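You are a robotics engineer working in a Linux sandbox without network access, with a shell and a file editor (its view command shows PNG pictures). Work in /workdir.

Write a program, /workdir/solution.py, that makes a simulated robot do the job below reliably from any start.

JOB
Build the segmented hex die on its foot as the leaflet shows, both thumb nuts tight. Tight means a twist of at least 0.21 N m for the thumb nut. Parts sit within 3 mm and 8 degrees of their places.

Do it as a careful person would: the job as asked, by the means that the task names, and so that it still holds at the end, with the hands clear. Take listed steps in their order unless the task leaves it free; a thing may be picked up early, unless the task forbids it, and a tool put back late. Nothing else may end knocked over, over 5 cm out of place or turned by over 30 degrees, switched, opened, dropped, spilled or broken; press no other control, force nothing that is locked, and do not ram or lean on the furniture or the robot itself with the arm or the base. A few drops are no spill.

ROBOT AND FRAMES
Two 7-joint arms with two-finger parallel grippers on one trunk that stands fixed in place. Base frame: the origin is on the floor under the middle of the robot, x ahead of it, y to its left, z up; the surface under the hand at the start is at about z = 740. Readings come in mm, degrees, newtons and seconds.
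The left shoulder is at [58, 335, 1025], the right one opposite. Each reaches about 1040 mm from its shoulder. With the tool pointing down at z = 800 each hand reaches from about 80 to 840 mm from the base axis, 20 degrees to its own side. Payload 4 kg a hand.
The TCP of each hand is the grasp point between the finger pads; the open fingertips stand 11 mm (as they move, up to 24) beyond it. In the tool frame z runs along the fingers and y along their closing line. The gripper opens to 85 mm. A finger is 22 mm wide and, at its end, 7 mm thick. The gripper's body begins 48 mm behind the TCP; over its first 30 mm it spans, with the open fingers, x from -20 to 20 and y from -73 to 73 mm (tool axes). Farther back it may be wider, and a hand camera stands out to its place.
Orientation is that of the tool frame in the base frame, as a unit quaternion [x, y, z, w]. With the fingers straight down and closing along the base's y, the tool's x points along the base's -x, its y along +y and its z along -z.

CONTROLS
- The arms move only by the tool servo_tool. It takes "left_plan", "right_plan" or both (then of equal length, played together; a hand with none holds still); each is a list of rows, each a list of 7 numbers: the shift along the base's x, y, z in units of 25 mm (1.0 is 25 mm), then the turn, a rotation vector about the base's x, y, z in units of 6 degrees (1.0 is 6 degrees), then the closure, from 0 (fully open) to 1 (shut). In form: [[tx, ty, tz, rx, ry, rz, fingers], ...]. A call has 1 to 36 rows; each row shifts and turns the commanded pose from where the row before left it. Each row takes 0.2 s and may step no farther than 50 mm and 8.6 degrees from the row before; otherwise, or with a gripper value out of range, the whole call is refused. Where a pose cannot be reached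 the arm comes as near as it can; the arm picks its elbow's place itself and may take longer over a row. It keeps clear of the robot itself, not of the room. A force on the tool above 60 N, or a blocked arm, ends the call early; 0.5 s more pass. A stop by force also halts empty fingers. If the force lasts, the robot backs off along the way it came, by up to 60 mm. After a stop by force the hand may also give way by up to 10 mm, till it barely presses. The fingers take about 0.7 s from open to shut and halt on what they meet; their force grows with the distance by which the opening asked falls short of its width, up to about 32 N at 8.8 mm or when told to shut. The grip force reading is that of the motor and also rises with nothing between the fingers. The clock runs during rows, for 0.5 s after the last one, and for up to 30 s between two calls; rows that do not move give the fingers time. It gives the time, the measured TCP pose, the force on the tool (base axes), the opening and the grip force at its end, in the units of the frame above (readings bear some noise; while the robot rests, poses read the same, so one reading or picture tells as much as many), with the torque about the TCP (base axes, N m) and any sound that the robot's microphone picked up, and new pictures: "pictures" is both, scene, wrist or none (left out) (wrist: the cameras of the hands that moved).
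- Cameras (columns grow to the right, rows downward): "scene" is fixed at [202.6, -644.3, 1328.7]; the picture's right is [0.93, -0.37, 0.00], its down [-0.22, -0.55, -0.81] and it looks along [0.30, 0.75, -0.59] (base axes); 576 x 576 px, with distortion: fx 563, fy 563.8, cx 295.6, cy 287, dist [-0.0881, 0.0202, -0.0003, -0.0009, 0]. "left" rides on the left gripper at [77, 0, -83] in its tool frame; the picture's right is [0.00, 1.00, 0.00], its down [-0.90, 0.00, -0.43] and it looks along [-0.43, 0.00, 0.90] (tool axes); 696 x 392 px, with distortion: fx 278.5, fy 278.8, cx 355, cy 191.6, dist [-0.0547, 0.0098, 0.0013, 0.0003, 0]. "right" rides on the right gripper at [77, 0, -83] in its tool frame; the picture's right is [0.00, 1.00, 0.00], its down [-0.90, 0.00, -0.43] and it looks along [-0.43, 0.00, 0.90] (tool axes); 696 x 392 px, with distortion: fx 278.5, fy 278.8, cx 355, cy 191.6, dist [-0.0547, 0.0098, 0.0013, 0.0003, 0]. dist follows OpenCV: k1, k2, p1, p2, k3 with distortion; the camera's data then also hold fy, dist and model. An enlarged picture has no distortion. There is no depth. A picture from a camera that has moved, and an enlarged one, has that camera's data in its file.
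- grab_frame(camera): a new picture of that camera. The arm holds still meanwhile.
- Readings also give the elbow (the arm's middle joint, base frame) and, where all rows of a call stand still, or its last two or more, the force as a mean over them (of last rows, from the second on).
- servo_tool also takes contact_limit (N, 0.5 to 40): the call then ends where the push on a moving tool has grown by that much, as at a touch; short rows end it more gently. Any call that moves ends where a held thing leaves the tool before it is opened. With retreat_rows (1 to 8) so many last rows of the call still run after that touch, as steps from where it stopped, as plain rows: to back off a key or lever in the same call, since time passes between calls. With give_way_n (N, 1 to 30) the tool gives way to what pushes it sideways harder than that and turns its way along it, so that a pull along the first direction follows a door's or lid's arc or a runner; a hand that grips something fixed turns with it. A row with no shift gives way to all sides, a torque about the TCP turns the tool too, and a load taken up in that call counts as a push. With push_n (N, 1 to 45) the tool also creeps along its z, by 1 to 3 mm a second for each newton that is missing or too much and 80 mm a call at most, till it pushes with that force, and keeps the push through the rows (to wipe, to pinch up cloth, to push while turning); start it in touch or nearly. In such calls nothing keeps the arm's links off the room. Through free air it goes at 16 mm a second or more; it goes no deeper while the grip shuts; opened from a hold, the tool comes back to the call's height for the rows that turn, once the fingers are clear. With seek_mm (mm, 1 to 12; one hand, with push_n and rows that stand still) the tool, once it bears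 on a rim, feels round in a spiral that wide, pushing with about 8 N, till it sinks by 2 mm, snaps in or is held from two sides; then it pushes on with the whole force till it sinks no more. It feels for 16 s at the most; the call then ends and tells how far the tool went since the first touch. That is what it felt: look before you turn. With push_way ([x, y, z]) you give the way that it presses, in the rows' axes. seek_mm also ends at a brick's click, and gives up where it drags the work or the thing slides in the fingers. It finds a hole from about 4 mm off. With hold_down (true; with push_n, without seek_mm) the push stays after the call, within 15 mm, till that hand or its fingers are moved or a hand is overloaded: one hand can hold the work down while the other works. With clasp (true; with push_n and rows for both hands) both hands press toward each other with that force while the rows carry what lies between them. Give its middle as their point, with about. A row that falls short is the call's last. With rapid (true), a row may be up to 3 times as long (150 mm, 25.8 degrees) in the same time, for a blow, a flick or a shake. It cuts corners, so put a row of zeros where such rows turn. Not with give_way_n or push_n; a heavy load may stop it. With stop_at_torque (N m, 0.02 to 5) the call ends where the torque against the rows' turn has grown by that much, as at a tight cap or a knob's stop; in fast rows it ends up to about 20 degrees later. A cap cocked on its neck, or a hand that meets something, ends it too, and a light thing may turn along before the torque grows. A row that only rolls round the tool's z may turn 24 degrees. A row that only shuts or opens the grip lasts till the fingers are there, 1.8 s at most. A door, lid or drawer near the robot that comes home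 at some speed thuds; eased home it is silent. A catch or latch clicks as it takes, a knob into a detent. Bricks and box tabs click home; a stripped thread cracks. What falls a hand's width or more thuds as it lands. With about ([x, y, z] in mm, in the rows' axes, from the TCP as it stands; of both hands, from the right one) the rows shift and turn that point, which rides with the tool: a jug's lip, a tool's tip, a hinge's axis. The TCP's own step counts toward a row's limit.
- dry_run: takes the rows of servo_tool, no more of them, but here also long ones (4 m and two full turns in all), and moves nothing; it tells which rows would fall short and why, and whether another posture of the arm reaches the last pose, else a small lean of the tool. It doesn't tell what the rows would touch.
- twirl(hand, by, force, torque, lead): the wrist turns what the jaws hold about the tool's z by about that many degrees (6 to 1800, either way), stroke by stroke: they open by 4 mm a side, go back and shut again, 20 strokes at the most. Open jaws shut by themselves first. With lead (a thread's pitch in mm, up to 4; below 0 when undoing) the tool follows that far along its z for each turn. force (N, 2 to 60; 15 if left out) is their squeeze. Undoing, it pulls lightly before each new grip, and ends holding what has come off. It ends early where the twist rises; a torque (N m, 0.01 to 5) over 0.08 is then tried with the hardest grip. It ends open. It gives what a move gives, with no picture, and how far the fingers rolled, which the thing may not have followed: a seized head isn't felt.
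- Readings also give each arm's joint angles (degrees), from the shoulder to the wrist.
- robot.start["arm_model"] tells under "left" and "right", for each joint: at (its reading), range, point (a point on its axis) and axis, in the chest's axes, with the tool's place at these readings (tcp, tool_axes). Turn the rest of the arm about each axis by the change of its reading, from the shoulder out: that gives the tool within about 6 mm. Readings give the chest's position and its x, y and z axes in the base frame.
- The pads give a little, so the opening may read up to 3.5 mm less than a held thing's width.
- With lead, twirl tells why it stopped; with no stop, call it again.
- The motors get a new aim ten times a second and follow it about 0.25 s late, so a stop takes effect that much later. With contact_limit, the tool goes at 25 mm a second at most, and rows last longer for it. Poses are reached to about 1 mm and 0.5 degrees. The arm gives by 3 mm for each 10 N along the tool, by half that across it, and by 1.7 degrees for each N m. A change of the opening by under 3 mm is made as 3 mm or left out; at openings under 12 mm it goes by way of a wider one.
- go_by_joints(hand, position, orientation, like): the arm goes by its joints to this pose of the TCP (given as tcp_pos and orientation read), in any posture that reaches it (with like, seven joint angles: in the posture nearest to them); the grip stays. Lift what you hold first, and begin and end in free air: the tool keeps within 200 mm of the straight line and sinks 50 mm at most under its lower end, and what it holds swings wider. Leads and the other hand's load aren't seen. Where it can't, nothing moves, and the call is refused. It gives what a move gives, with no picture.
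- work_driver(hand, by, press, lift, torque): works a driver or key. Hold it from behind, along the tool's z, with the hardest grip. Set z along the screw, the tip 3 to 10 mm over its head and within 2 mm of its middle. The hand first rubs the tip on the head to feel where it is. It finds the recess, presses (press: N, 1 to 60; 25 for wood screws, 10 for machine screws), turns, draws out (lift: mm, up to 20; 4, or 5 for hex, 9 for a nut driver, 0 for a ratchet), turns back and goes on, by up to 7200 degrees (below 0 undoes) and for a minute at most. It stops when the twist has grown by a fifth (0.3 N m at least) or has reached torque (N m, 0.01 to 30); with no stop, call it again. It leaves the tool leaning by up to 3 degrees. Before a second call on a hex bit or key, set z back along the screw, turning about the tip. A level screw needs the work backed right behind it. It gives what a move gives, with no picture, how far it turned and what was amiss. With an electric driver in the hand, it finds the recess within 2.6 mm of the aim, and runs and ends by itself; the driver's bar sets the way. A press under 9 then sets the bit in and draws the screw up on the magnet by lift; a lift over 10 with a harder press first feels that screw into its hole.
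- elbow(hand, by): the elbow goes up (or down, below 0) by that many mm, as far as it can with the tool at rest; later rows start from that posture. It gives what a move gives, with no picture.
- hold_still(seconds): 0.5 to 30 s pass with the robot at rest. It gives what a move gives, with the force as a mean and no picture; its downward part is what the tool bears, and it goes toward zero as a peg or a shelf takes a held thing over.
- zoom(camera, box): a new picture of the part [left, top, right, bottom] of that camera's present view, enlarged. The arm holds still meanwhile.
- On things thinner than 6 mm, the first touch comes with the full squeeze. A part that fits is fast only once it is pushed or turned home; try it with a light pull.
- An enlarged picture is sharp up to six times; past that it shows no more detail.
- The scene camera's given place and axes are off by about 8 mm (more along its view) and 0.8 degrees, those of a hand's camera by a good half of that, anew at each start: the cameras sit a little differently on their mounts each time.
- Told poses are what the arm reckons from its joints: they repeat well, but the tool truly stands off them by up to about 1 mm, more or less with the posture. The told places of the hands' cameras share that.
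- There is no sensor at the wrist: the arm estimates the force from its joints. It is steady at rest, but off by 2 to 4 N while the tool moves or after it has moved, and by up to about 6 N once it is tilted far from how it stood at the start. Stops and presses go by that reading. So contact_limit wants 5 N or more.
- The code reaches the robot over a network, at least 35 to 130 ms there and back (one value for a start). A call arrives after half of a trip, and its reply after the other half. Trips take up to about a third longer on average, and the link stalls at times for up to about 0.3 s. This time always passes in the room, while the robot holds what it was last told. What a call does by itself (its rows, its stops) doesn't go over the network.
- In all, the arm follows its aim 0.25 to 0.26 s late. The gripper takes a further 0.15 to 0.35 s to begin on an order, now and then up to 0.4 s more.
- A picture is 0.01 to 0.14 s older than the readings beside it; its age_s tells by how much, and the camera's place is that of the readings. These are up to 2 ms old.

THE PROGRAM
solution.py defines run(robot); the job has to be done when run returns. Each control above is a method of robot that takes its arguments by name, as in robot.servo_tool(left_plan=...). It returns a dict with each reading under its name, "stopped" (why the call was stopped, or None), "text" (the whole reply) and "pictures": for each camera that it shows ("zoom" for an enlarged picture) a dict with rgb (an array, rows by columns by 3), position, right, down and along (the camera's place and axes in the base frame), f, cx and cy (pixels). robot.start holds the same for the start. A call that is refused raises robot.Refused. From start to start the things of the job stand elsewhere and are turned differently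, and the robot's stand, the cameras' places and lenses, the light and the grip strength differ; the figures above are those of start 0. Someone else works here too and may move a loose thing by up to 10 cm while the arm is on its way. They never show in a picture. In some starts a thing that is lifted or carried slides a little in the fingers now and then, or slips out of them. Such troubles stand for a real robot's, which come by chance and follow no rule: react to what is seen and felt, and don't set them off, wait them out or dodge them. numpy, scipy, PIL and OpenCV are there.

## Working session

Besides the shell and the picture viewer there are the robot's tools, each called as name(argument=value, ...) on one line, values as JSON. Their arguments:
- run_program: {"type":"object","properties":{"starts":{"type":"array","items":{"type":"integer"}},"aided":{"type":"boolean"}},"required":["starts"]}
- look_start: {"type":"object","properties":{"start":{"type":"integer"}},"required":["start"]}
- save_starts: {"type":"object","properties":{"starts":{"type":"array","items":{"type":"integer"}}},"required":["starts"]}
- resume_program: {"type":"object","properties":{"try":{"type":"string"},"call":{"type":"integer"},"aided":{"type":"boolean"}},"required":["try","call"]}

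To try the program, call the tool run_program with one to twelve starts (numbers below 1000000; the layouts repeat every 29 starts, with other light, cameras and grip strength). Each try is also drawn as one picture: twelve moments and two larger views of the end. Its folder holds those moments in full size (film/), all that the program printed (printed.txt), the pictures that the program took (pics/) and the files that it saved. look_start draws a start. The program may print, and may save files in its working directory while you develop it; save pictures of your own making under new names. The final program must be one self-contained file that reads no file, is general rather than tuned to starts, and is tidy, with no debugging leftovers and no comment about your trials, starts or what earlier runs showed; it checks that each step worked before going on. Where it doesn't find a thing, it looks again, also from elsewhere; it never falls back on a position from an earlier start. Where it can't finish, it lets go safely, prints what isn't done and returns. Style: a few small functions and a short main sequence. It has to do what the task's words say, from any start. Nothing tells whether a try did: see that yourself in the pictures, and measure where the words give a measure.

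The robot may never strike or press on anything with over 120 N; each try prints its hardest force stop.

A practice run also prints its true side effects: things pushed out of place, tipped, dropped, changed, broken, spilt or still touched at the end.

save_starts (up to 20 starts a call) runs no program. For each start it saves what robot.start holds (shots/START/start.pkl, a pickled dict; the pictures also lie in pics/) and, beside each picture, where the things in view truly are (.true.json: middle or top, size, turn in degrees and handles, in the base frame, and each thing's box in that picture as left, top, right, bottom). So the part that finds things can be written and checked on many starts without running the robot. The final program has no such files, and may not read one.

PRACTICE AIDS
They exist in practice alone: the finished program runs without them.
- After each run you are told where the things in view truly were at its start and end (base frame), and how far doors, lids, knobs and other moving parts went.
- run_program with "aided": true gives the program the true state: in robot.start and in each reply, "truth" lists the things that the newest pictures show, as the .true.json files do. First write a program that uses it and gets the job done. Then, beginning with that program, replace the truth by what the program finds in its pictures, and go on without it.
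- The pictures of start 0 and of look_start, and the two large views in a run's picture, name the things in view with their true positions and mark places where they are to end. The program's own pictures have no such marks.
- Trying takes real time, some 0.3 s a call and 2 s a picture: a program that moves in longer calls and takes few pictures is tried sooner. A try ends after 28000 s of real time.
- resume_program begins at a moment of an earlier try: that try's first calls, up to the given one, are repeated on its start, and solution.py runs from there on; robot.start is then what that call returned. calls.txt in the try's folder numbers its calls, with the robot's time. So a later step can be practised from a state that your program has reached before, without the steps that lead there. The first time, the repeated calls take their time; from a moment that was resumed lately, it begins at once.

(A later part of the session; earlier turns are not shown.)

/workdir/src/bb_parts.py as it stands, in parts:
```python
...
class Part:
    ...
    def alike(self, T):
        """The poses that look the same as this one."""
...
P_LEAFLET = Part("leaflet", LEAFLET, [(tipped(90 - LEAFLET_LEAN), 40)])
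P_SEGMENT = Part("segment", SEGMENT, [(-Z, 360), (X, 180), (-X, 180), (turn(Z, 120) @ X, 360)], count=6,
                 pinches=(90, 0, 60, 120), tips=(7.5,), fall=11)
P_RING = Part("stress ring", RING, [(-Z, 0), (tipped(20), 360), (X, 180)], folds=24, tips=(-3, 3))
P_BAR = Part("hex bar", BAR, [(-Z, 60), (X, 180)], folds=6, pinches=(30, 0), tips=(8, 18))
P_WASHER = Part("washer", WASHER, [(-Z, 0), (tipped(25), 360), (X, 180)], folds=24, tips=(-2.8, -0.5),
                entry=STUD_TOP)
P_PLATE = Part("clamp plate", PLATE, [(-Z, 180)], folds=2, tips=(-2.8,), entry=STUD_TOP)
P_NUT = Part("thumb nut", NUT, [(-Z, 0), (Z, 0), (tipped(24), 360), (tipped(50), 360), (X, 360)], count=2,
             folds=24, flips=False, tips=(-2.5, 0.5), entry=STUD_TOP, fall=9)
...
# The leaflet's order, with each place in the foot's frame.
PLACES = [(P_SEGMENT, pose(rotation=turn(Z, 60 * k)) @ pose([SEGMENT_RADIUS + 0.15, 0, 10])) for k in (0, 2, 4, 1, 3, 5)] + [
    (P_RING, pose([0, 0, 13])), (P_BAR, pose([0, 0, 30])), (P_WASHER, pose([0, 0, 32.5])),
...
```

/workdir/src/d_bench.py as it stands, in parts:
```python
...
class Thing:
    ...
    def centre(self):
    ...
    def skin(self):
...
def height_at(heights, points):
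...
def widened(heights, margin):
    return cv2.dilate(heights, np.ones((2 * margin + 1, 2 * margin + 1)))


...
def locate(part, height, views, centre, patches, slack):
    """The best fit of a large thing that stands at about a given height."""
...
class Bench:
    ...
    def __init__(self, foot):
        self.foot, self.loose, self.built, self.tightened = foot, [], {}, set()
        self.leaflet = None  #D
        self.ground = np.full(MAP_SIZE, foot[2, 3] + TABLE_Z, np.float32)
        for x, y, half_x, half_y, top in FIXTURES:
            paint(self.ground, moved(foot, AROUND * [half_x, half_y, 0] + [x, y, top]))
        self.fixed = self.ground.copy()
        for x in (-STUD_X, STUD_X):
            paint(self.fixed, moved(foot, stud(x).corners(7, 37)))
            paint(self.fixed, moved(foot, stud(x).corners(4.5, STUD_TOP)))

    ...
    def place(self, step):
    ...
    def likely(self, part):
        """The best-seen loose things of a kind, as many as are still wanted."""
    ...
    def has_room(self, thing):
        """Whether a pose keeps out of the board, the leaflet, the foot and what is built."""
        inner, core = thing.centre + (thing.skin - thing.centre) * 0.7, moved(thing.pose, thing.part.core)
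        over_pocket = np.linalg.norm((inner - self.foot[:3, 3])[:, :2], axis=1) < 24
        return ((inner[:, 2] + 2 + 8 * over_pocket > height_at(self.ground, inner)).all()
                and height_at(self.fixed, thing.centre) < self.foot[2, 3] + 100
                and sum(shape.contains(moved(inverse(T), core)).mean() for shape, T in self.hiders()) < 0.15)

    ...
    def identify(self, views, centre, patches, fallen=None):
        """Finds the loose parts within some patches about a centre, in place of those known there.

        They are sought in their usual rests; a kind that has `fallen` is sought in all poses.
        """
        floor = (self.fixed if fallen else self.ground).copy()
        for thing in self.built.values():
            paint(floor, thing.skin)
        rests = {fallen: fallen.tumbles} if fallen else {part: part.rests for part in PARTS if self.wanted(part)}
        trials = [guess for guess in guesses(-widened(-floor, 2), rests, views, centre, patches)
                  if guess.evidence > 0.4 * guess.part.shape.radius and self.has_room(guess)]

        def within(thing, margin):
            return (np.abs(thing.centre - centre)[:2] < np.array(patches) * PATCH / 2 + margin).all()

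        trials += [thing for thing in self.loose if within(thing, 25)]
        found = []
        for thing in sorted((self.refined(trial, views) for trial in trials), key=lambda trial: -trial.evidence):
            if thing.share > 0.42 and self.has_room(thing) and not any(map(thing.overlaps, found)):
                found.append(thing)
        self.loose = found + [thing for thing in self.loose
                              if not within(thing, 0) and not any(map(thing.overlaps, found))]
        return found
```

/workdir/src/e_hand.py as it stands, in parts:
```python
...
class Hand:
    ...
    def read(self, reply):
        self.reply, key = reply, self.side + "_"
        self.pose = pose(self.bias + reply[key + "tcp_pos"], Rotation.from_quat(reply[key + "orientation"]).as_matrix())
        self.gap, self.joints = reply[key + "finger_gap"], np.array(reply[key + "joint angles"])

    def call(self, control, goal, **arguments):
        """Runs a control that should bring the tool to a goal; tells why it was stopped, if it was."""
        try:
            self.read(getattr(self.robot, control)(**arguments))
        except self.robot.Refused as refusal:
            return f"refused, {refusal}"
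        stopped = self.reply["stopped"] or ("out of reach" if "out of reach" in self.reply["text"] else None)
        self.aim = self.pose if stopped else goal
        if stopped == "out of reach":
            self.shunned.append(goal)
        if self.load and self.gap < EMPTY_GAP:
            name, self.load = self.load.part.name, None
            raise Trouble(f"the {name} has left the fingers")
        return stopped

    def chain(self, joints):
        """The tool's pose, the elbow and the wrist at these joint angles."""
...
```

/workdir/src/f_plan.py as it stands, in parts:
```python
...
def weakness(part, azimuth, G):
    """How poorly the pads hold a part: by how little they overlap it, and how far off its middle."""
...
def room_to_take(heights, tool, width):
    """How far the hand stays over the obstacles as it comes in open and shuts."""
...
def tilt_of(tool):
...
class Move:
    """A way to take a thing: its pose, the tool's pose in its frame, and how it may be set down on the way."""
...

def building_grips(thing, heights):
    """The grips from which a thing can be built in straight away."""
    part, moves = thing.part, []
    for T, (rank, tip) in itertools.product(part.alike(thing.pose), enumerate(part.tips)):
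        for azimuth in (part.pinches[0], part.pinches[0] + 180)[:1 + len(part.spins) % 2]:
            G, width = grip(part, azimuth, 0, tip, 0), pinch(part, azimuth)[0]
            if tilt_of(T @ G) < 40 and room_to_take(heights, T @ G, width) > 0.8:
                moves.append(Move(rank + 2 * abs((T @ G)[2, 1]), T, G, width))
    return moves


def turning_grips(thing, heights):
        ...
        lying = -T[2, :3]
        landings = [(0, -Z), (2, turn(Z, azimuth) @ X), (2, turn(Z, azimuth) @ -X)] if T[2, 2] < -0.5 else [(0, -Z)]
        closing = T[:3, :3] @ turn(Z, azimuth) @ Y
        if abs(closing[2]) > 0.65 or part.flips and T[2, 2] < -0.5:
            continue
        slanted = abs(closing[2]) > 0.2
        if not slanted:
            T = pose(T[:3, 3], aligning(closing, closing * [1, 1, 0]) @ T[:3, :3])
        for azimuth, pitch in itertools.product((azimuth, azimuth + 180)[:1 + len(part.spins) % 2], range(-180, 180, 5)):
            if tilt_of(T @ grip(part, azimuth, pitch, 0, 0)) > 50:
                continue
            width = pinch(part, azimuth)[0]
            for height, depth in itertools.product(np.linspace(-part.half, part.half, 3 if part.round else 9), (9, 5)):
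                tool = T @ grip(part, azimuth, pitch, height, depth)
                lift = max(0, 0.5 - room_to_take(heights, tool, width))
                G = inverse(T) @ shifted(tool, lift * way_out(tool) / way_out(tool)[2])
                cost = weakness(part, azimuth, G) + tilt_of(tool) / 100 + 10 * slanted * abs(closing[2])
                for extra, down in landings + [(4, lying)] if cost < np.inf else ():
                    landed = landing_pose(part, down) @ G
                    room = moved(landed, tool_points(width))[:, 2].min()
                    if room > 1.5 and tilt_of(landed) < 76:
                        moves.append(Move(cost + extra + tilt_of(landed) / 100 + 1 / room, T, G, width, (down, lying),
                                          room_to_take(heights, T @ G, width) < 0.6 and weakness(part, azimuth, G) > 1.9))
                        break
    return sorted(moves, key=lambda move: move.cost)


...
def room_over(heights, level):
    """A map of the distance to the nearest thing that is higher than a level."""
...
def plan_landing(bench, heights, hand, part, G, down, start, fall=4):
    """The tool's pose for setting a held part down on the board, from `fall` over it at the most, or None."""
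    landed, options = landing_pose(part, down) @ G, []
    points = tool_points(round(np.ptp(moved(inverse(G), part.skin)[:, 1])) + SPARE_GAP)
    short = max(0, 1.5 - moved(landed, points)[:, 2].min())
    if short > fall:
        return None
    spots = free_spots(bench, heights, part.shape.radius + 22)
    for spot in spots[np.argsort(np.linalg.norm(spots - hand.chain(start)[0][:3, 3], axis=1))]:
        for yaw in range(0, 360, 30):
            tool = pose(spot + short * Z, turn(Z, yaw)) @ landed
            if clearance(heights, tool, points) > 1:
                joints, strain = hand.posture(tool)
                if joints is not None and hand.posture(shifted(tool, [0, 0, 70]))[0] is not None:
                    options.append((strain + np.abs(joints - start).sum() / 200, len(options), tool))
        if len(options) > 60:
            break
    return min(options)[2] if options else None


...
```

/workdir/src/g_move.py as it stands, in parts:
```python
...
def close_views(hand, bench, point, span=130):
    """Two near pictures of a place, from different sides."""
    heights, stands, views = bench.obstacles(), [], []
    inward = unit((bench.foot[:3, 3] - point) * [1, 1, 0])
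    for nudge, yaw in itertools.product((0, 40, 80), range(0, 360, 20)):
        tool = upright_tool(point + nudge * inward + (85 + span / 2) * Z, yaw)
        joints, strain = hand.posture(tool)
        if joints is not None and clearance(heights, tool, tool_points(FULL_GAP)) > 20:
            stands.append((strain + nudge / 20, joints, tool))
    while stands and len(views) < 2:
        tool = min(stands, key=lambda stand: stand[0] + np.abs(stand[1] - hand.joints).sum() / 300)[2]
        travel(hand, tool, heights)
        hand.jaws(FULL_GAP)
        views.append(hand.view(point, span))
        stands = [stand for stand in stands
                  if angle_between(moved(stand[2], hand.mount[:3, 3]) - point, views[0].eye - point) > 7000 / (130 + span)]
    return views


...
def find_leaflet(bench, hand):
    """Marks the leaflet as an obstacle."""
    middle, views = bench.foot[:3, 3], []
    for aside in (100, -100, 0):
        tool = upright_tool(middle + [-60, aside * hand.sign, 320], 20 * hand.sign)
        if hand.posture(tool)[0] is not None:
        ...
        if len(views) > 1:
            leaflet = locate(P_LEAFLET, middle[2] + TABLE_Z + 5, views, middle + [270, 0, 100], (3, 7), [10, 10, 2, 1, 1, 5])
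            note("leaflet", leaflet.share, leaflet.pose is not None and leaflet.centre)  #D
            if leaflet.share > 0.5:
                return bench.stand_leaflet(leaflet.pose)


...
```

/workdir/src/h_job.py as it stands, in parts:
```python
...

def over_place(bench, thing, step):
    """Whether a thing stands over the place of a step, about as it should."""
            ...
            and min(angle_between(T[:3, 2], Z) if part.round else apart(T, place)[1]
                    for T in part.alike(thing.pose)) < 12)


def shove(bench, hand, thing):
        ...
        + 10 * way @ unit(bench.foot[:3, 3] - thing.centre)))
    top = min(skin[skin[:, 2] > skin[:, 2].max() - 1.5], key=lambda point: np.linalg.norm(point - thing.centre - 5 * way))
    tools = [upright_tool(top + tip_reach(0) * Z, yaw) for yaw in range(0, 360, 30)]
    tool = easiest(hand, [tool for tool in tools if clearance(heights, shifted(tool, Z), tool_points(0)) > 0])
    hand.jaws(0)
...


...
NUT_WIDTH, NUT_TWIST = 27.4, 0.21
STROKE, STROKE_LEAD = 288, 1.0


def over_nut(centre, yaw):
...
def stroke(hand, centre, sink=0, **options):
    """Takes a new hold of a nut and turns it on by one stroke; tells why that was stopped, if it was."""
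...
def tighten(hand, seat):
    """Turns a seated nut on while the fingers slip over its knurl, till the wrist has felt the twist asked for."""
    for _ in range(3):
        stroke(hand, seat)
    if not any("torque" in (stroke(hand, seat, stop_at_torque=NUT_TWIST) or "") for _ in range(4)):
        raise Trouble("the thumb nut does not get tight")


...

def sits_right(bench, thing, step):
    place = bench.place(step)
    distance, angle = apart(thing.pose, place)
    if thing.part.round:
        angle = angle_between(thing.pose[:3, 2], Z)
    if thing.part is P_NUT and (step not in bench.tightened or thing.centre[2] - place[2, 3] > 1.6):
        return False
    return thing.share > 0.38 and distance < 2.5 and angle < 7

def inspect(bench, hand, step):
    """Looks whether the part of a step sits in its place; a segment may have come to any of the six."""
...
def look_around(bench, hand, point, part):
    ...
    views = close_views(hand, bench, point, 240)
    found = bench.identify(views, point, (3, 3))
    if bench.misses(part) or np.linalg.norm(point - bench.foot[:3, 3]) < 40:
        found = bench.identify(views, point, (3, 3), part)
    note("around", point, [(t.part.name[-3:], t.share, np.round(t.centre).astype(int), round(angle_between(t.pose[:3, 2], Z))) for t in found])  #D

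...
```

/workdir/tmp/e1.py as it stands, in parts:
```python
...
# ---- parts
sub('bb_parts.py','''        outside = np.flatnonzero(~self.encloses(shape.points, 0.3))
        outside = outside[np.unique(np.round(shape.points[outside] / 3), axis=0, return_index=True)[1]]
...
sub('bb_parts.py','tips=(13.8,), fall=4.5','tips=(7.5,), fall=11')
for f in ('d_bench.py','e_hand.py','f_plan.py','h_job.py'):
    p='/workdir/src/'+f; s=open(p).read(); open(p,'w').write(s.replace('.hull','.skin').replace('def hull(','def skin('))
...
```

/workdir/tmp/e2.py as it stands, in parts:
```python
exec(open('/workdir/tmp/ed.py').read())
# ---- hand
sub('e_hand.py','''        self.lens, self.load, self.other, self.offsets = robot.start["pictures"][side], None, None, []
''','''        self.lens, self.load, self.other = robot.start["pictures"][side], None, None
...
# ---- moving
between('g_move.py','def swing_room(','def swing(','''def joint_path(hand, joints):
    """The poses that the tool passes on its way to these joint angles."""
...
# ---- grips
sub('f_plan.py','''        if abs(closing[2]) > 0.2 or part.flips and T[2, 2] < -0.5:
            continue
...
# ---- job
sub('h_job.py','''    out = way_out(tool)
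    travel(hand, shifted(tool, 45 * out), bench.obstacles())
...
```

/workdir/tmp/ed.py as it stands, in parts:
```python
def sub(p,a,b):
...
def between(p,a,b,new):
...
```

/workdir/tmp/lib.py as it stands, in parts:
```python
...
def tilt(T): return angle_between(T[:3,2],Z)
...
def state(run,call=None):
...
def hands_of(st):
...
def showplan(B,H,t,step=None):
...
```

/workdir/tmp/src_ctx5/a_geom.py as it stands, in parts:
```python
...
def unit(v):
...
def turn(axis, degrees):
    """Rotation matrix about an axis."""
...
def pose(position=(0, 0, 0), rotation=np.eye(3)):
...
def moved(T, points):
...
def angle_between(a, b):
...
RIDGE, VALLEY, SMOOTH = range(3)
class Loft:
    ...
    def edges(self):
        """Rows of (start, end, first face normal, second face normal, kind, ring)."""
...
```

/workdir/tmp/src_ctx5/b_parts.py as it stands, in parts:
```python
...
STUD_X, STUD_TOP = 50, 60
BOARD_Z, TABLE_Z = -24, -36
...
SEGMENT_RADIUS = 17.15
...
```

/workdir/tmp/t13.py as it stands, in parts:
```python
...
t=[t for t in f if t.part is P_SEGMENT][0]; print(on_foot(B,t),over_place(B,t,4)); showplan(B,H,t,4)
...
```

View /workdir/tmp/a.png

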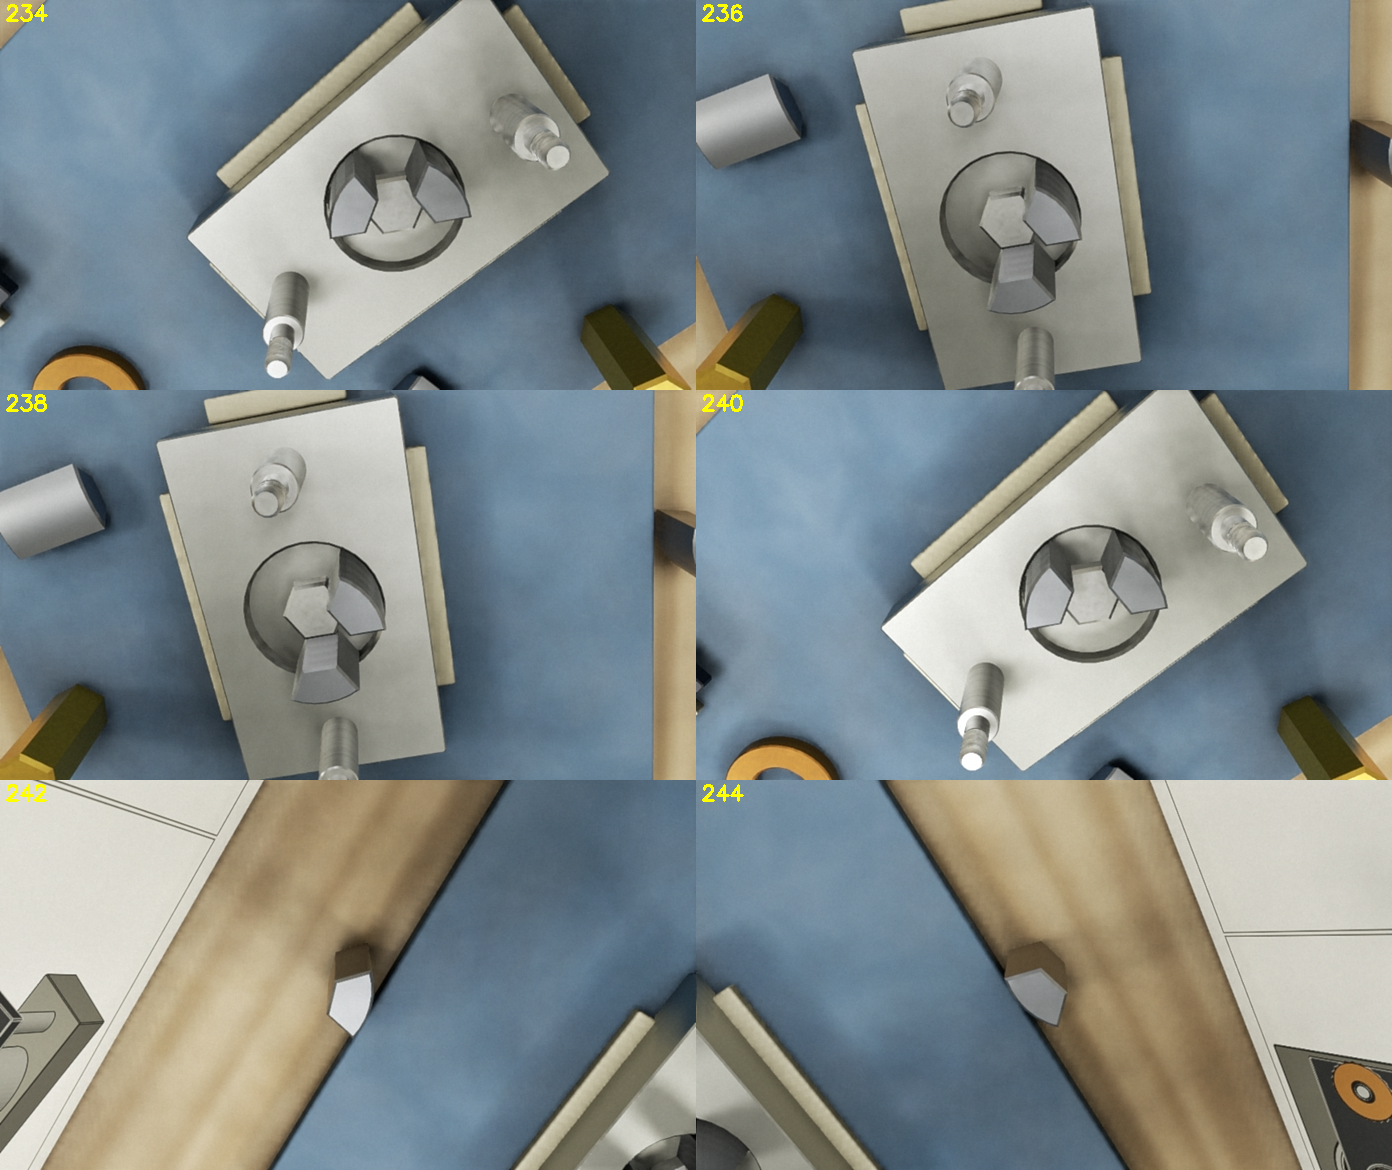

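```bash
cd /workdir && cp -r src tmp/src_ctx6 && cat > tmp/e20.py <<'EOF'
exec(open('tmp/ed.py').read())
sub('e_hand.py','''        if stopped == "out of reach":
            self.shunned.append(goal)
''','''        if stopped == "out of reach":
            self.shunned.append(goal)
        if stopped and "left the tool" in stopped:
            self.read(self.robot.hold_still(seconds=1.5))
''')
sub('e_hand.py','''        self.gap, self.joints = reply[key + "finger_gap"], np.array(reply[key + "joint angles"])
''','''        self.gap, self.squeeze = reply[key + "finger_gap"], reply[key + "finger_force"]
        self.joints = np.array(reply[key + "joint angles"])
''')
sub('h_job.py','''    """Turns a seated nut on while the fingers slip over its knurl, till the wrist has felt the twist asked for."""
    for _ in range(3):
        stroke(hand, seat)
''','''    """Turns a seated nut on till the wrist has felt the twist asked for.

    Each stroke that slips over the knurl draws it a little tighter, so a weaker grip makes more of them.
    """
    stroke(hand, seat)
    for _ in range(round(TIGHTENING / max(hand.squeeze, 15)) - 2):
        stroke(hand, seat)
''')
sub('h_job.py','STROKE, STROKE_LEAD = 288, 1.0\n','STROKE, STROKE_LEAD = 288, 1.0\nTIGHTENING = 220\n')
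between('h_job.py','def sits_right','def inspect','''def sits_right(bench, thing, step):
    rise = abs(thing.centre[2] - bench.place(step)[2, 3])
    low = rise < 1.6 and step in bench.tightened if thing.part is P_NUT else rise < 2.2
    return thing.share > 0.38 and low and over_place(bench, thing, step, 7)


''')
sub('h_job.py','def over_place(bench, thing, step):','def over_place(bench, thing, step, degrees=12):')
sub('h_job.py','for T in part.alike(thing.pose)) < 12)','for T in part.alike(thing.pose)) < degrees)')
sub('d_bench.py','height_at(self.ground, inner)).all()','height_at(self.inset, inner)).all()')
sub('d_bench.py','        self.fixed = self.ground.copy()\n','        self.fixed, self.inset = self.ground.copy(), widened(self.ground, -4)\n')
sub('d_bench.py','''    return cv2.dilate(heights, np.ones((2 * margin + 1, 2 * margin + 1)))
''','''    """A height map with all that stands on it made wider, or narrower, by a margin."""
    return (cv2.dilate if margin > 0 else cv2.erode)(heights, np.ones((2 * abs(margin) + 1,) * 2))
''')
sub('d_bench.py','-widened(-floor, 2)','widened(floor, -2)')
sub('f_plan.py','''                    if room > 1.5 and tilt_of(landed) < 76:
                        moves.append(Move(cost + extra + tilt_of(landed) / 100 + 1 / room, T, G, width, (down, lying),
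                                          room_to_take(heights, T @ G, width) < 0.6 and weakness(part, azimuth, G) > 1.9))
''','''                    if room > (-1 if down is lying else 1.5) and tilt_of(landed) < 76:
                        floor = room_to_take(heights, T @ G, width) < 0.6 and weakness(part, azimuth, G) > 1.9
                        cost += extra + tilt_of(landed) / 100 + 1 / max(room, 1.5)
                        moves.append(Move(cost, T, G, width, (down, lying), floor))
''')
sub('f_plan.py','''    for spot in spots[np.argsort(np.linalg.norm(spots - hand.chain(start)[0][:3, 3], axis=1))]:
''','''    ranks = np.linalg.norm(spots - hand.chain(start)[0][:3, 3], axis=1)
    if down[2] > -0.9:
        ranks -= 4 * np.minimum(height_at(room_over(heights, bench.foot[2, 3] + 20), spots), 150)
    for spot in spots[np.argsort(ranks)]:
''')
EOF
python tmp/e20.py && cat > tmp/t15.py <<'EOF'
exec(open('tmp/lib.py').read())
for run,st,call in (('020_start10',10,489),('020_start10',10,536),('020_start8',8,254),('020_start11',11,255),('020_start11',11,326),('020_start10',10,92)):
    H=hands_of(st); B=state(run,call); print(run,call)
    for th in B.likely(P_SEGMENT):
        if tilt(th.pose)>10: showplan(B,H,th,5)
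EOF
python tmp/t15.py; awk -F'[][]' '($2>=250 && $2<=280)||($2>=320 && $2<=345)' runs/020_start11/notes.txt | grep -v -e "SITS NOT . segment 0.[0-3]" -e " foot " -e "] sits" | cut -c1-250;  awk -F'[][]' '($2>=85 && $2<=115)' runs/020_start10/notes.txt | grep -v -e "SITS NOT . segment 0.[0-3]" -e " foot " -e "] sits" | cut -c1-250
```

```text
020_start10 489
   NO PLAN segment [563.59 -89.38 758.61] [-1.    0.09  0.  ] 0.6s
020_start10 536
   segment [ 97.51 -21.77 -17.27] down[ 1.    0.08 -0.  ] right cost 19.7 tilt 25 cz 0.00 w 23.7 -> down [ 1.   -0.08  0.  ] land [  73.97 -219.15    5.09] axis [ 0.3 -0.3 -0.9] tip [  1.43  -0.   -11.11] path 14 zmax 45 1.0s
020_start8 254
   NO PLAN segment [ 465.79 -182.39  759.19] [ 1.   -0.05 -0.  ] 0.5s
   segment [ 154.51 -153.36  -29.26] down[ 1.   -0.09  0.  ] right cost 15.2 tilt 20 cz 0.00 w 23.7 -> down [-0. -0. -1.] land [  90.49 -179.68    8.09] axis [ 0.    0.94 -0.34] tip [ 2.48 -0.    5.92] path 28 zmax 33 1.0s
020_start11 255
   NO PLAN segment [562.63 -34.73 759.31] [-1.    0.08  0.  ] 0.4s
   NO PLAN segment [578.17 -48.24 761.06] [ 0.5  -0.87 -0.  ] 0.8s
   NO PLAN segment [630.14  99.67 761.83] [-1.    0.08 -0.  ] 0.4s
020_start11 326
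   NO PLAN segment [577.97 -48.5  761.07] [ 0.51 -0.86  0.  ] 0.8s
   NO PLAN segment [563.39 -35.27 759.33] [-1.   -0.04 -0.  ] 0.4s
020_start10 92
   segment [-13.88 -27.9    6.73] down[1.   0.08 0.  ] right cost 18.6 tilt 0 cz -0.00 w 23.7 -> down [1.   0.08 0.  ] land [  50.09 -208.46    2.61] axis [ 0.05 -0.07 -1.  ] tip [ 5.23  0.   18.  ] path 10 zmax 96 0.9s
   segment [-159.87  -61.47  -29.13] down[-1.    0.01  0.  ] right cost 12.4 tilt 25 cz 0.00 w 23.7 -> down [-0. -0. -1.] land [ 10.2  182.08   1.97] axis [-0.45  0.78 -0.42] tip [-0.94  0.   -2.11] path 27 zmax 99 1.8s
[254] close segment 0.68 [630.91 100.33 759.31] [ 1.   -0.09 -0.  ] None
[258] close segment 0.73 [578.12 -48.46 761.05] [-0.5   0.87 -0.  ] None
[258] close segment 0.61 [562.32 -34.81 759.34] [ 1.   -0.09 -0.  ] None
[263] shoved segment [630.91 100.33 759.31] [ 0.5  -0.87  0.  ] [ 15.99 -24.77   0.61]
[263] TROUBLE the segment had to be pushed
[263] == step 3 recover clock 667.30 real 1481 cpu 149
[273] around [554.74  61.39 761.58] ((ing 0.69 [434 129 766] 0) (nut 0.68 [631 129 761] 0) (ent 0.72 [647  76 759] 90) (ent 0.57 [563 -35 759] 90) (ent 0.72 [578 -48 761] 90) (nut 0.72 [533 -55 761] 0))
[277] around [651.41  70.04 761.58] ((her 0.76 [553 201 757] 0) (nut 0.74 [631 129 761] 0) (ent 0.73 [647  76 759] 90) (ent 0.71 [578 -49 761] 90) (nut 0.70 [532 -56 761] 0) (ent 0.55 [563 -35 759] 90))
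[277] == step 3 advance clock 712.20 real 1590 cpu 172
[324] == step 4 advance clock 802.30 real 1817 cpu 176
[328] close segment 0.75 [578.28 -48.57 761.08] [-0.5   0.87 -0.  ] None
[328] close segment 0.62 [562.53 -35.12 759.32] [ 1.   -0.09 -0.  ] None
[333] shoved segment [578.28 -48.57 761.08] [ 0.94 -0.34  0.  ] [ 28.21 -10.76   0.03]
[333] TROUBLE the segment had to be pushed
[333] == step 4 recover clock 824.00 real 1872 cpu 178
[343] around [554.74  61.39 761.58] ((ing 0.70 [434 129 766] 0) (nut 0.73 [661 129 761] 0) (nut 0.67 [534 -55 761] 0) (ent 0.60 [562 -35 759] 90) (ent 0.42 [576 115 785] 90))
[89] around [454.92 -89.48 760.88] ((ing 0.69 [350 -62 765] 0) (ent 0.74 [ 441 -117  783] 90) (nut 0.68 [568 -28 760] 0))
[89] == step 0 advance clock 262.00 real 663 cpu 72
[93] close segment 0.81 [ 441.18 -117.37  782.61] [1.   0.08 0.  ] None
[99] shoved segment [ 441.18 -117.37  782.61] [-0.17  0.98  0.  ] [-4.37 29.54 -0.12]
[99] TROUBLE the segment had to be pushed
[99] == step 0 recover clock 299.20 real 735 cpu 74
[109] around [454.92 -89.48 760.88] ((ing 0.68 [350 -62 765] 0) (ent 0.72 [436 -88 783] 90) (nut 0.69 [568 -28 760] 0))
[109] == step 0 advance clock 318.90 real 793 cpu 94
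[113] close segment 0.80 [435.78 -87.71 782.63] [1.   0.01 0.  ] (right 17.90 ([ 1.   -0.01 -0.  ] [ 1.   -0.01 -0.  ]) True)
```

```bash
cd /workdir && sed -i 's/room > (-1 if down is lying else 1.5)/room > (-2.4 if down is lying else 1.5)/' src/f_plan.py && python tmp/t15.py && cat tmp/t13.py | head -30
```

```text
020_start10 489
   segment [108.67   0.11 -17.27] down[ 1.   -0.09 -0.  ] right cost 16.9 tilt 0 cz -0.00 w 23.7 -> down [1.   0.09 0.  ] land [  72.29 -201.48    2.71] axis [-0.01  0.09 -1.  ] tip [ 6.23 -0.   -0.  ] path 10 zmax 45 1.3s
020_start10 536
   segment [ 97.51 -21.77 -17.27] down[ 1.    0.08 -0.  ] right cost 16.9 tilt 0 cz 0.00 w 23.7 -> down [ 1.    0.08 -0.  ] land [  72.03 -198.48    2.63] axis [ 0.01 -0.08 -1.  ] tip [ 6.23 -0.   -0.  ] path 8 zmax 45 1.3s
020_start8 254
   NO PLAN segment [ 465.79 -182.39  759.19] [ 1.   -0.05 -0.  ] 0.4s
   segment [ 154.51 -153.36  -29.26] down[ 1.   -0.09  0.  ] right cost 15.2 tilt 20 cz 0.00 w 23.7 -> down [-0. -0. -1.] land [  90.49 -179.68    8.09] axis [ 0.    0.94 -0.34] tip [ 2.48 -0.    5.92] path 28 zmax 33 1.2s
020_start11 255
   NO PLAN segment [562.63 -34.73 759.31] [-1.    0.08  0.  ] 0.5s
   NO PLAN segment [578.17 -48.24 761.06] [ 0.5  -0.87 -0.  ] 0.8s
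   NO PLAN segment [630.14  99.67 761.83] [-1.    0.08 -0.  ] 0.4s
020_start11 326
   NO PLAN segment [577.97 -48.5  761.07] [ 0.51 -0.86  0.  ] 0.8s
   NO PLAN segment [563.39 -35.27 759.33] [-1.   -0.04 -0.  ] 0.4s
020_start10 92
   segment [-13.88 -27.9    6.73] down[1.   0.08 0.  ] right cost 18.6 tilt 0 cz -0.00 w 23.7 -> down [1.   0.08 0.  ] land [  50.09 -208.46    2.61] axis [ 0.05 -0.07 -1.  ] tip [ 5.23  0.   18.  ] path 10 zmax 96 1.0s
   segment [-159.87  -61.47  -29.13] down[-1.    0.01  0.  ] right cost 12.4 tilt 25 cz 0.00 w 23.7 -> down [-0. -0. -1.] land [ 10.2  182.08   1.97] axis [-0.45  0.78 -0.42] tip [-0.94  0.   -2.11] path 27 zmax 99 1.8s
exec(open('tmp/lib.py').read())
run='019_start8'; B=state(run,224); V=all_views(run,lambda c:c in(222,224)); H=hands_of(8)
f=B.identify(list(V.values()),B.foot[:3,3]-15*Z,(3,3),P_SEGMENT); print([(t.part.name,t.share,t.centre) for t in f])
t=[t for t in f if t.part is P_SEGMENT][0]; print(on_foot(B,t),over_place(B,t,4)); showplan(B,H,t,4)
for st in (0,1,4,5,6,8,12,17):
    lp,ls=pickle.load(open(f'tmp/bench{st}.pkl','rb')); B=Bench(pickle.load(open('tmp/mounts.pkl','rb'))[st,'right'][1]); B.stand_leaflet(lp); B.loose=[Thing(PARTS[k],*r) for k,*r in ls]; print(st)
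    for part in PARTS:
        for t in B.likely(part):
            if 8<tilt(t.pose) and (tilt(t.pose)<172 or not part.flips): showplan(B,hands_of(st),t)
```

```bash
cd /workdir && python build.py final && python tmp/lint.py; awk 'length>120{print FILENAME":"FNR": "length}' solution.py; cat src/a_geom.py; cat build.py
```

```text
1730 lines
unused local n in __init__ 133
unused local first in __init__ 133
unused local second in __init__ 133
unused local kind in __init__ 133
unused local ring in __init__ 133
unused local apothem in hexagon 183
unused local down in __init__ 248
unused local rolls in tumbles 261
unused local dx in map_edges 340
unused local dy in map_edges 340
unused local others in fit 467
unused local point in best_views 569
unused local floor in guesses 576
unused local grid in guesses 576
unused local thing in forget 644
unused local but in hiders 655
unused local within in identify 684
unused local spacing in box_points 884
unused local place in build_poses 1046
unused local G in build_poses 1046
unused local points in glide 1098
unused local ahead in survey 1264
unused local aside in survey 1264
unused local yaw in survey 1264
unused local top in shove 1407
unused local found in look_around 1585
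unused local passed in candidates 1609
unused globals ['SEGMENT_RADIUS', 'run']
unused attrs {'rings'}
long lines [165, 298, 986, 1171, 1259, 1414]
solution.py:165: 122
solution.py:298: 125
solution.py:986: 121
solution.py:1171: 123
solution.py:1259: 125
solution.py:1414: 122
import collections
import contextlib
import copy
import functools
import itertools

import cv2
import numpy as np
from scipy.optimize import least_squares
from scipy.spatial import ConvexHull
from scipy.spatial.transform import Rotation

# ---------------------------------------------------------------- geometry

X, Y, Z = np.eye(3)


def unit(v):
    v = np.asarray(v, float)
    return v / np.maximum(np.linalg.norm(v, axis=-1, keepdims=True), 1e-9)


def turn(axis, degrees):
    """Rotation matrix about an axis."""
    return cv2.Rodrigues(unit(axis) * np.radians(degrees))[0]


def rotvec(matrix):
    """Rotation vector of a matrix, in degrees."""
    return Rotation.from_matrix(matrix).as_rotvec(degrees=True)


def pose(position=(0, 0, 0), rotation=np.eye(3)):
    T = np.eye(4)
    T[:3, :3], T[:3, 3] = rotation, position
    return T


def twist(v):
    """Small motion from a shift (mm) and a rotation vector (radians)."""
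    return pose(v[:3], cv2.Rodrigues(np.array(v[3:6], float))[0])


def inverse(T):
    return pose(-T[:3, :3].T @ T[:3, 3], T[:3, :3].T)


def moved(T, points):
    return np.asarray(points, float) @ T[:3, :3].T + T[:3, 3]


def shifted(T, shift):
    return pose(T[:3, 3] + shift, T[:3, :3])


def angle_between(a, b):
    return np.degrees(np.arccos(np.clip(unit(a) @ unit(b), -1, 1)))


def apart(A, B):
    """The distance and the angle between two poses."""
    return np.linalg.norm(A[:3, 3] - B[:3, 3]), np.linalg.norm(rotvec(A[:3, :3] @ B[:3, :3].T))


def aligning(a, b):
    """The smallest rotation that takes direction a to direction b."""
    axis = np.cross(a, b)
    if np.linalg.norm(axis) < 1e-6:
        axis = np.cross(a, [0.3, 0.9, 0.1])
    return turn(axis, angle_between(a, b))


RIDGE, VALLEY, SMOOTH = range(3)


class Loft:
    """A convex outline swept through a profile of (offset, height) pairs.

    The profile runs with the material on its left. `sides` holds (direction in degrees, distance)
    of the outline's sides; without it the outline is a point, and the loft is a turned shape.
    """

    def __init__(self, profile, sides=None, at=(0, 0), hollow=False):
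        self.profile, self.at, self.hollow = np.array(profile, float), np.array(at, float), hollow
        self.round = sides is None
        count = int(np.clip(self.profile[:, 0].max() * 3, 24, 60)) // 4 * 4
        sides = np.array([(360 * i / count, 0) for i in range(count)] if self.round else sides, float)
        self.normals = np.c_[np.cos(np.radians(sides[:, 0])), np.sin(np.radians(sides[:, 0]))]
        self.distances = sides[:, 1]

    def corners(self, offset, height):
        pairs = np.stack([self.normals, np.roll(self.normals, 1, 0)], 1)
        if self.round:
            flat = unit(pairs.sum(1)) * offset * (1 + 3.3 / len(pairs) ** 2)
        else:
            reach = np.c_[self.distances, np.roll(self.distances, 1)] + offset
            flat = np.linalg.solve(pairs, reach[..., None])[..., 0]
        return np.c_[flat + self.at, np.full(len(flat), height)]

    def edges(self):
        """Rows of (start, end, first face normal, second face normal, kind, ring)."""
        runs = np.diff(self.profile, axis=0)
        faces = [np.c_[self.normals * dz, np.full(len(self.normals), -ds)] for ds, dz in unit(runs)]
        rings = [self.corners(*vertex) for vertex in self.profile]
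        rows = []
        for k in range(1, len(runs)):
            bend = runs[k - 1, 0] * runs[k, 1] - runs[k - 1, 1] * runs[k, 0]
            rows += zip(rings[k], np.roll(rings[k], -1, 0), faces[k - 1], faces[k],
                        itertools.repeat(RIDGE if bend > 0 else VALLEY), itertools.repeat(k))
        for k in np.flatnonzero(runs[:, 1] > 2.5):
            before = np.roll(faces[k], 1, 0)
            kinds = np.where((faces[k] * before).sum(1) > 0.93, SMOOTH, RIDGE)
            rows += zip(rings[k], rings[k + 1], faces[k], before, kinds, itertools.repeat(-k))
        return rows

    def contains(self, points):
        flat = points[..., :2] - self.at
        if self.round:
            offset = np.hypot(flat[..., 0], flat[..., 1])
        else:
            offset = (flat @ self.normals.T - self.distances).max(-1)
        inside = np.zeros(offset.shape, bool)
        for (s0, z0), (s1, z1) in zip(self.profile, self.profile[1:]):
            if z0 != z1:
                share = (points[..., 2] - z0) / (z1 - z0)
                inside ^= (share >= 0) & (share < 1) & (offset < s0 + share * (s1 - s0))
        return inside


class Shape:
    """A solid made of lofts, with points along its edges."""

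    def __init__(self, *lofts, spacing=1.5):
        self.lofts = lofts
        rows = []
        for n, loft in enumerate(lofts):
            for start, end, first, second, kind, ring in loft.edges():
                length = np.linalg.norm(end - start)
                count = max(1, round(length / spacing))
                rows += [(start + (end - start) * (i + 0.5) / count, unit(end - start), first, second, kind,
                          length / count, n * 100 + ring) for i in range(count)]
        (self.points, self.tangents, self.first, self.second, self.kinds,
         self.lengths, self.rings) = map(np.array, zip(*rows))
        self.radius, self.sketches = np.linalg.norm(self.points, axis=1).max(), {}

    def contains(self, points):
        inside = np.zeros(points.shape[:-1], bool)
        for loft in self.lofts:
            inside = inside & ~loft.contains(points) if loft.hollow else inside | loft.contains(points)
        return inside

    def hides(self, points, eye):
        """Which of the points, given in the shape's frame, it hides from the eye."""
        rays = unit(eye - points)
        near = np.linalg.norm(np.cross(points, rays), axis=1) < self.radius
        hidden = np.zeros(len(points), bool)
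        steps = np.cumsum(np.linspace(0.7, 5, 34))[:, None, None]
        hidden[near] = self.contains(points[near] + steps * rays[near]).any(0)
        return hidden

    def visible(self, eye):
        """Indices of the edge points that show from the eye, given in the shape's frame."""
        rays = unit(eye - self.points)
        a, b = (rays * self.first).sum(1), (rays * self.second).sum(1)
        shown = np.select([self.kinds == RIDGE, self.kinds == VALLEY], [np.maximum(a, b) > 0.03, np.minimum(a, b) > 0.03],
                          a * b < 0)
        index = np.flatnonzero(shown)
        lifted = self.points[index] + 0.25 * unit(self.first[index] + self.second[index])
        return index[~self.hides(lifted, eye)]

    def sketch(self, eye):
        """A thinned set of the edge points that show from about that side."""
        key = tuple(np.round(unit(eye) * 9))
        if key not in self.sketches:
            index = self.visible(unit(key) * 400)
            cells = np.round(np.c_[self.points[index] / 4, np.abs(self.tangents[index]) * 1.4])
            self.sketches[key] = index[np.unique(cells, axis=0, return_index=True)[1]]
        return self.sketches[key]
"""build.py [final] | [RUN CALL] [+extra.py]: concatenates the sources into solution.py"""
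import sys,glob,pickle,base64,re
args=sys.argv[1:]; src=''.join(open(f).read() for f in sorted(glob.glob('/workdir/src/*.py')))
extra=''.join(open(a[1:]).read() for a in args if a[0]=='+'); args=[a for a in args if a[0]!='+']
if args==['final']:
    src=src.replace('restored(hands) or explore(hands)  #D','explore(hands)')
    src=''.join(l for l in src.splitlines(True) if not l.rstrip().endswith('#D'))
else:
    src+='\n'+open('/workdir/tmp/dbg.py').read()+extra
    if args:
        st=[e for e in pickle.load(open(f'/workdir/runs/{args[0]}/log.pkl','rb')) if e['tag']=='state' and e['call']==int(args[1])][0]
        src+='STATE=%r\n'%base64.b64encode(pickle.dumps(st))
open('/workdir/solution.py','w').write(src); compile(src,'solution.py','exec'); print(len(src.splitlines()),'lines')
```

```bash
cd /workdir && cat > tmp/e21.py <<'EOF'
exec(open('tmp/ed.py').read())
sub('a_geom.py','import collections\n','''"""Builds the segmented hex die on its foot.

The hand cameras are calibrated on the foot, and the parts are found by fitting their edges to the pictures.
Each part is taken, stood upright if need be, lined up by sight, lowered by touch and then inspected.
Lengths are in mm, angles in degrees, and poses are 4 x 4 matrices in the base frame unless told otherwise.
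"""
import collections
''')
sub('a_geom.py','second face normal, kind, ring)."""','second face normal, kind)."""')
sub('a_geom.py','itertools.repeat(RIDGE if bend > 0 else VALLEY), itertools.repeat(k))','itertools.repeat(RIDGE if bend > 0 else VALLEY))')
sub('a_geom.py','faces[k], before, kinds, itertools.repeat(-k))','faces[k], before, kinds)')
between('a_geom.py','        for n, loft in enumerate(lofts):','        self.radius, self.sketches','''        for loft in lofts:
            for start, end, first, second, kind in loft.edges():
                length = np.linalg.norm(end - start)
                count = max(1, round(length / spacing))
                rows += [(start + (end - start) * (i + 0.5) / count, unit(end - start), first, second, kind,
                          length / count) for i in range(count)]
        self.points, self.tangents, self.first, self.second, self.kinds, self.lengths = map(np.array, zip(*rows))
''')
sub('a_geom.py','''        shown = np.select([self.kinds == RIDGE, self.kinds == VALLEY], [np.maximum(a, b) > 0.03, np.minimum(a, b) > 0.03],
                          a * b < 0)
''','''        shown = np.select([self.kinds == RIDGE, self.kinds == VALLEY],
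                          [np.maximum(a, b) > 0.03, np.minimum(a, b) > 0.03], a * b < 0)
''')
between('bb_parts.py','PLACES = [',None,'''PLACES = [*((P_SEGMENT, pose(rotation=turn(Z, 60 * k)) @ pose([SEGMENT_RADIUS + 0.15, 0, 10]))
            for k in (0, 2, 4, 1, 3, 5)),
          (P_RING, pose([0, 0, 13])), (P_BAR, pose([0, 0, 30])), (P_WASHER, pose([0, 0, 32.5])),
          (P_PLATE, pose([0, 0, 41.5])), (P_NUT, pose([-STUD_X, 0, 54])), (P_NUT, pose([STUD_X, 0, 54]))]
''')
sub('f_plan.py','''def building_grips(''','''def both_ways(part, azimuth):
    """A pinch, and the same from the other side if the part's symmetry does not give that."""
    return (azimuth, azimuth + 180)[:1 + len(part.spins) % 2]


def building_grips(''')
sub('f_plan.py','(part.pinches[0], part.pinches[0] + 180)[:1 + len(part.spins) % 2]','both_ways(part, part.pinches[0])')
sub('f_plan.py','itertools.product((azimuth, azimuth + 180)[:1 + len(part.spins) % 2], range','itertools.product(both_ways(part, azimuth), range')
sub('g_move.py','''        stands = [stand for stand in stands
                  if angle_between(moved(stand[2], hand.mount[:3, 3]) - point, views[0].eye - point) > 7000 / (130 + span)]
''','''        ray, least = views[0].eye - point, 7000 / (130 + span)
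        stands = [stand for stand in stands if angle_between(moved(stand[2], hand.mount[:3, 3]) - point, ray) > least]
''')
sub('g_move.py','''            leaflet = locate(P_LEAFLET, middle[2] + TABLE_Z + 5, views, middle + [270, 0, 100], (3, 7), [10, 10, 2, 1, 1, 5])
''','''            leaflet = locate(P_LEAFLET, middle[2] + TABLE_Z + 5, views, middle + [270, 0, 100], (3, 7),
                             [10, 10, 2, 1, 1, 5])
''')
sub('h_job.py','''    top = min(skin[skin[:, 2] > skin[:, 2].max() - 1.5], key=lambda point: np.linalg.norm(point - thing.centre - 5 * way))
''','''    crest = skin[skin[:, 2] > skin[:, 2].max() - 1.5]
    top = min(crest, key=lambda point: np.linalg.norm(point - thing.centre - 5 * way))
''')
sub('h_job.py','''    found = bench.identify(views, point, (3, 3))
''','''    bench.identify(views, point, (3, 3))
''')
sub('h_job.py','''        found = bench.identify(views, point, (3, 3), part)
''','''        bench.identify(views, point, (3, 3), part)
''')
sub('h_job.py','round(angle_between(t.pose[:3, 2], Z))) for t in found])','round(angle_between(t.pose[:3, 2], Z))) for t in bench.loose if np.linalg.norm(t.centre-point)<170])')
EOF
python tmp/e21.py && python build.py final && python tmp/lint.py | grep -v "unused local"; python tmp/t13.py 2>&1 | tail -32; cat tmp/mkmodes.py
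```

```text
1743 lines
unused globals ['run']
unused attrs set()
long lines []
0
   segment [  67.75 -318.28  -29.2 ] down[ 1.   -0.08 -0.01] right cost 14.8 tilt 20 cz -0.00 w 23.7 -> down [-0. -0. -1.] land [ -44.12 -277.11    8.16] axis [-0.47  0.81 -0.34] tip [ 2.68 -0.    6.  ] path 41 zmax 33 1.6s
   stress ring [  1.57 298.11 -13.27] down[-0.36  0.03 -0.93] left cost 0.7 tilt 21 cz -0.00 w 59.0 0.1s
1
   segment [160.44  -2.12 -28.82] down[-1.    0.01 -0.01] right cost 12.7 tilt 24 cz 0.00 w 23.7 -> down [-0. -0. -1.] land [ 10.35 182.08   1.97] axis [-0.45  0.78 -0.42] tip [-0.94  0.   -2.11] path 21 zmax 92 1.3s
   segment [-155.08 -261.16  -27.6 ] down[-1.    0.03 -0.01] right cost 12.8 tilt 46 cz -0.00 w 23.7 -> down [-0. -0. -1.] land [ -93.48 -251.61    4.48] axis [-0.61 -0.35 -0.71] tip [-0.11 -0.   -6.4 ] path 29 zmax 34 1.8s
   thumb nut [-140.13  135.62  -26.16] down[-0.37 -0.01 -0.93] right cost 2.9 tilt 22 cz 0.00 w 27.4 0.1s
4
   segment [  28.09 -321.82  -27.11] down[-0.49  0.87 -0.  ] right cost 12.6 tilt 50 cz 0.00 w 17.9 -> down [-0. -0. -1.] land [  43.85 -273.41    5.6 ] axis [-0.32  0.56 -0.77] tip [ 0.1   0.01 -6.87] path 34 zmax 33 2.5s
   thumb nut [-146.18  209.85  -21.57] down[ 1.   -0.01  0.  ] left cost 16.9 tilt 25 cz 0.00 w 27.4 -> down [-1. -0.  0.] land [-101.2   223.93    6.6 ] axis [-0.37 -0.21 -0.91] tip [-4.53 -0.    2.11] path 9 zmax 34 1.0s
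5
   segment [  60.53 -316.68  -29.21] down[1.   0.08 0.01] right cost 14.8 tilt 19 cz -0.00 w 23.7 -> down [-0. -0. -1.] land [ -36.   -259.71    8.2 ] axis [ 0.    0.94 -0.34] tip [2.72 0.   6.03] path 33 zmax 46 1.6s
   stress ring [-144.24  200.98  -14.67] down[-0.3   0.01 -0.95] right cost 1.7 tilt 17 cz -0.00 w 59.0 0.3s
   hex bar [-166.41 -166.85  -26.3 ] down[1.   0.01 0.  ] right cost 12.6 tilt 30 cz 0.00 w 23.1 -> down [-0. -0. -1.] land [ -72.   -217.01   13.44] axis [ 0.    0.87 -0.5 ] tip [-3.69 -0.   -4.51] path 24 zmax 33 3.6s
   thumb nut [ 139.45 -166.45  -23.36] down[-0.84  0.01 -0.54] right cost 13.3 tilt 8 cz -0.00 w 27.4 -> down [-0. -0. -1.] land [108.   -36.89  -0.12] axis [ 0.    0.91 -0.42] tip [-4.53  0.    5.89] path 22 zmax 33 1.0s
6
   washer [-103.25  297.09  -21.74] down[-0.41 -0.02 -0.91] left cost 2.3 tilt 24 cz 0.00 w 46.8 0.1s
   thumb nut [-38.99 300.32 -25.35] down[-0.34 -0.15 -0.93] left cost 1.9 tilt 22 cz -0.00 w 27.4 0.1s
8
   segment [ 154.67 -153.48  -29.06] down[ 1.   -0.09 -0.01] right cost 14.8 tilt 20 cz 0.00 w 23.7 -> down [-0. -0. -1.] land [  90.   -179.84    8.03] axis [ 0.    0.94 -0.34] tip [ 2.59 -0.    5.87] path 28 zmax 33 1.2s
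   segment [160.81 -58.41 -27.52] down[-0.48  0.87  0.  ] right cost 16.0 tilt 5 cz -0.00 w 17.9 -> down [-0.48  0.87  0.  ] land [  52.37 -259.56    5.49] axis [ 0.08 -0.03 -1.  ] tip [-1.51  2.81  0.42] path 11 zmax 33 1.5s
   thumb nut [-162.83  168.47  -27.65] down[ 0.01 -0.01  1.  ] left cost 15.8 tilt 36 cz 0.00 w 27.4 -> down [-1.  0.  0.] land [-92.5  188.95   0.35] axis [-0.71 -0.41 -0.57] tip [-2.9   0.    1.46] path 23 zmax 33 1.8s
   thumb nut [-98.34 304.78 -21.58] down[ 1.   -0.08 -0.01] left cost 14.7 tilt 49 cz 0.00 w 27.4 -> down [-0. -0. -1.] land [-102.01  250.38    6.28] axis [-0.32 -0.56 -0.77] tip [ 3.21 -0.    4.17] path 28 zmax 34 1.0s
12
   segment [-153.79 -156.64  -28.94] down[ 1.   -0.08  0.01] right cost 14.5 tilt 25 cz -0.00 w 23.7 -> down [-0. -0. -1.] land [  63.88 -137.11    0.23] axis [-0.45  0.78 -0.42] tip [ 1.88 -0.   -3.86] path 27 zmax 33 1.9s
   segment [-159.93   33.81  -25.96] down[-0.5   0.87 -0.  ] right cost 12.6 tilt 45 cz -0.00 w 17.9 -> down [-0. -0. -1.] land [ -56.72 -139.91    4.7 ] axis [-0.71  0.   -0.71] tip [-0.8   1.58 -6.35] path 32 zmax 94 2.6s
   hex bar [  27.52 -327.61  -26.4 ] down[ 1.    0.   -0.01] right cost 12.4 tilt 50 cz -0.00 w 23.1 -> down [-0. -0. -1.] land [  61.35 -192.72   17.44] axis [-0.32  0.56 -0.77] tip [ 0.67  0.   -6.87] path 34 zmax 48 3.2s
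   thumb nut [-143.8   239.01  -23.82] down[-0.71 -0.05 -0.7 ] left cost 13.1 tilt 14 cz 0.00 w 27.4 -> down [-0. -0. -1.] land [ -9.7  274.37   3.17] axis [-0.43 -0.75 -0.5 ] tip [-3.88 -0.    7.35] path 18 zmax 34 1.4s
17
   segment [-151.44 -186.89  -29.56] down[-1.    0.02 -0.  ] right cost 12.7 tilt 25 cz -0.00 w 23.7 -> down [-0. -0. -1.] land [ -90.   -160.7     1.97] axis [ 0.    0.91 -0.42] tip [-0.94 -0.   -2.11] path 23 zmax 33 1.6s
   washer [-133.41   48.61  -20.63] down[-0.5   0.03 -0.87] left cost 1.9 tilt 30 cz 0.00 w 46.8 0.1s
   thumb nut [-145.64  115.19  -24.56] down[-0.71 -0.06 -0.7 ] right cost 12.8 tilt 4 cz 0.00 w 27.4 -> down [-0. -0. -1.] land [-100.86  167.63    3.98] axis [-0.38  0.66 -0.64] tip [-3.83 -0.    4.79] path 19 zmax 34 1.2s
"""mkmodes.py start=mode ...: writes tmp/modes.py, which keys dev modes on the start's readings"""
import sys,pickle
M={}
for a in sys.argv[1:]:
    s,m=a.split('='); st=pickle.load(open(f'/workdir/shots/{s}/start.pkl','rb')); M[tuple(st['left_tcp_pos'])+tuple(st['right_tcp_pos'])]=(m,int(s))
open('/workdir/tmp/modes.py','w').write('MODES=%r\n'%M+open('/workdir/tmp/x7.py').read())
```

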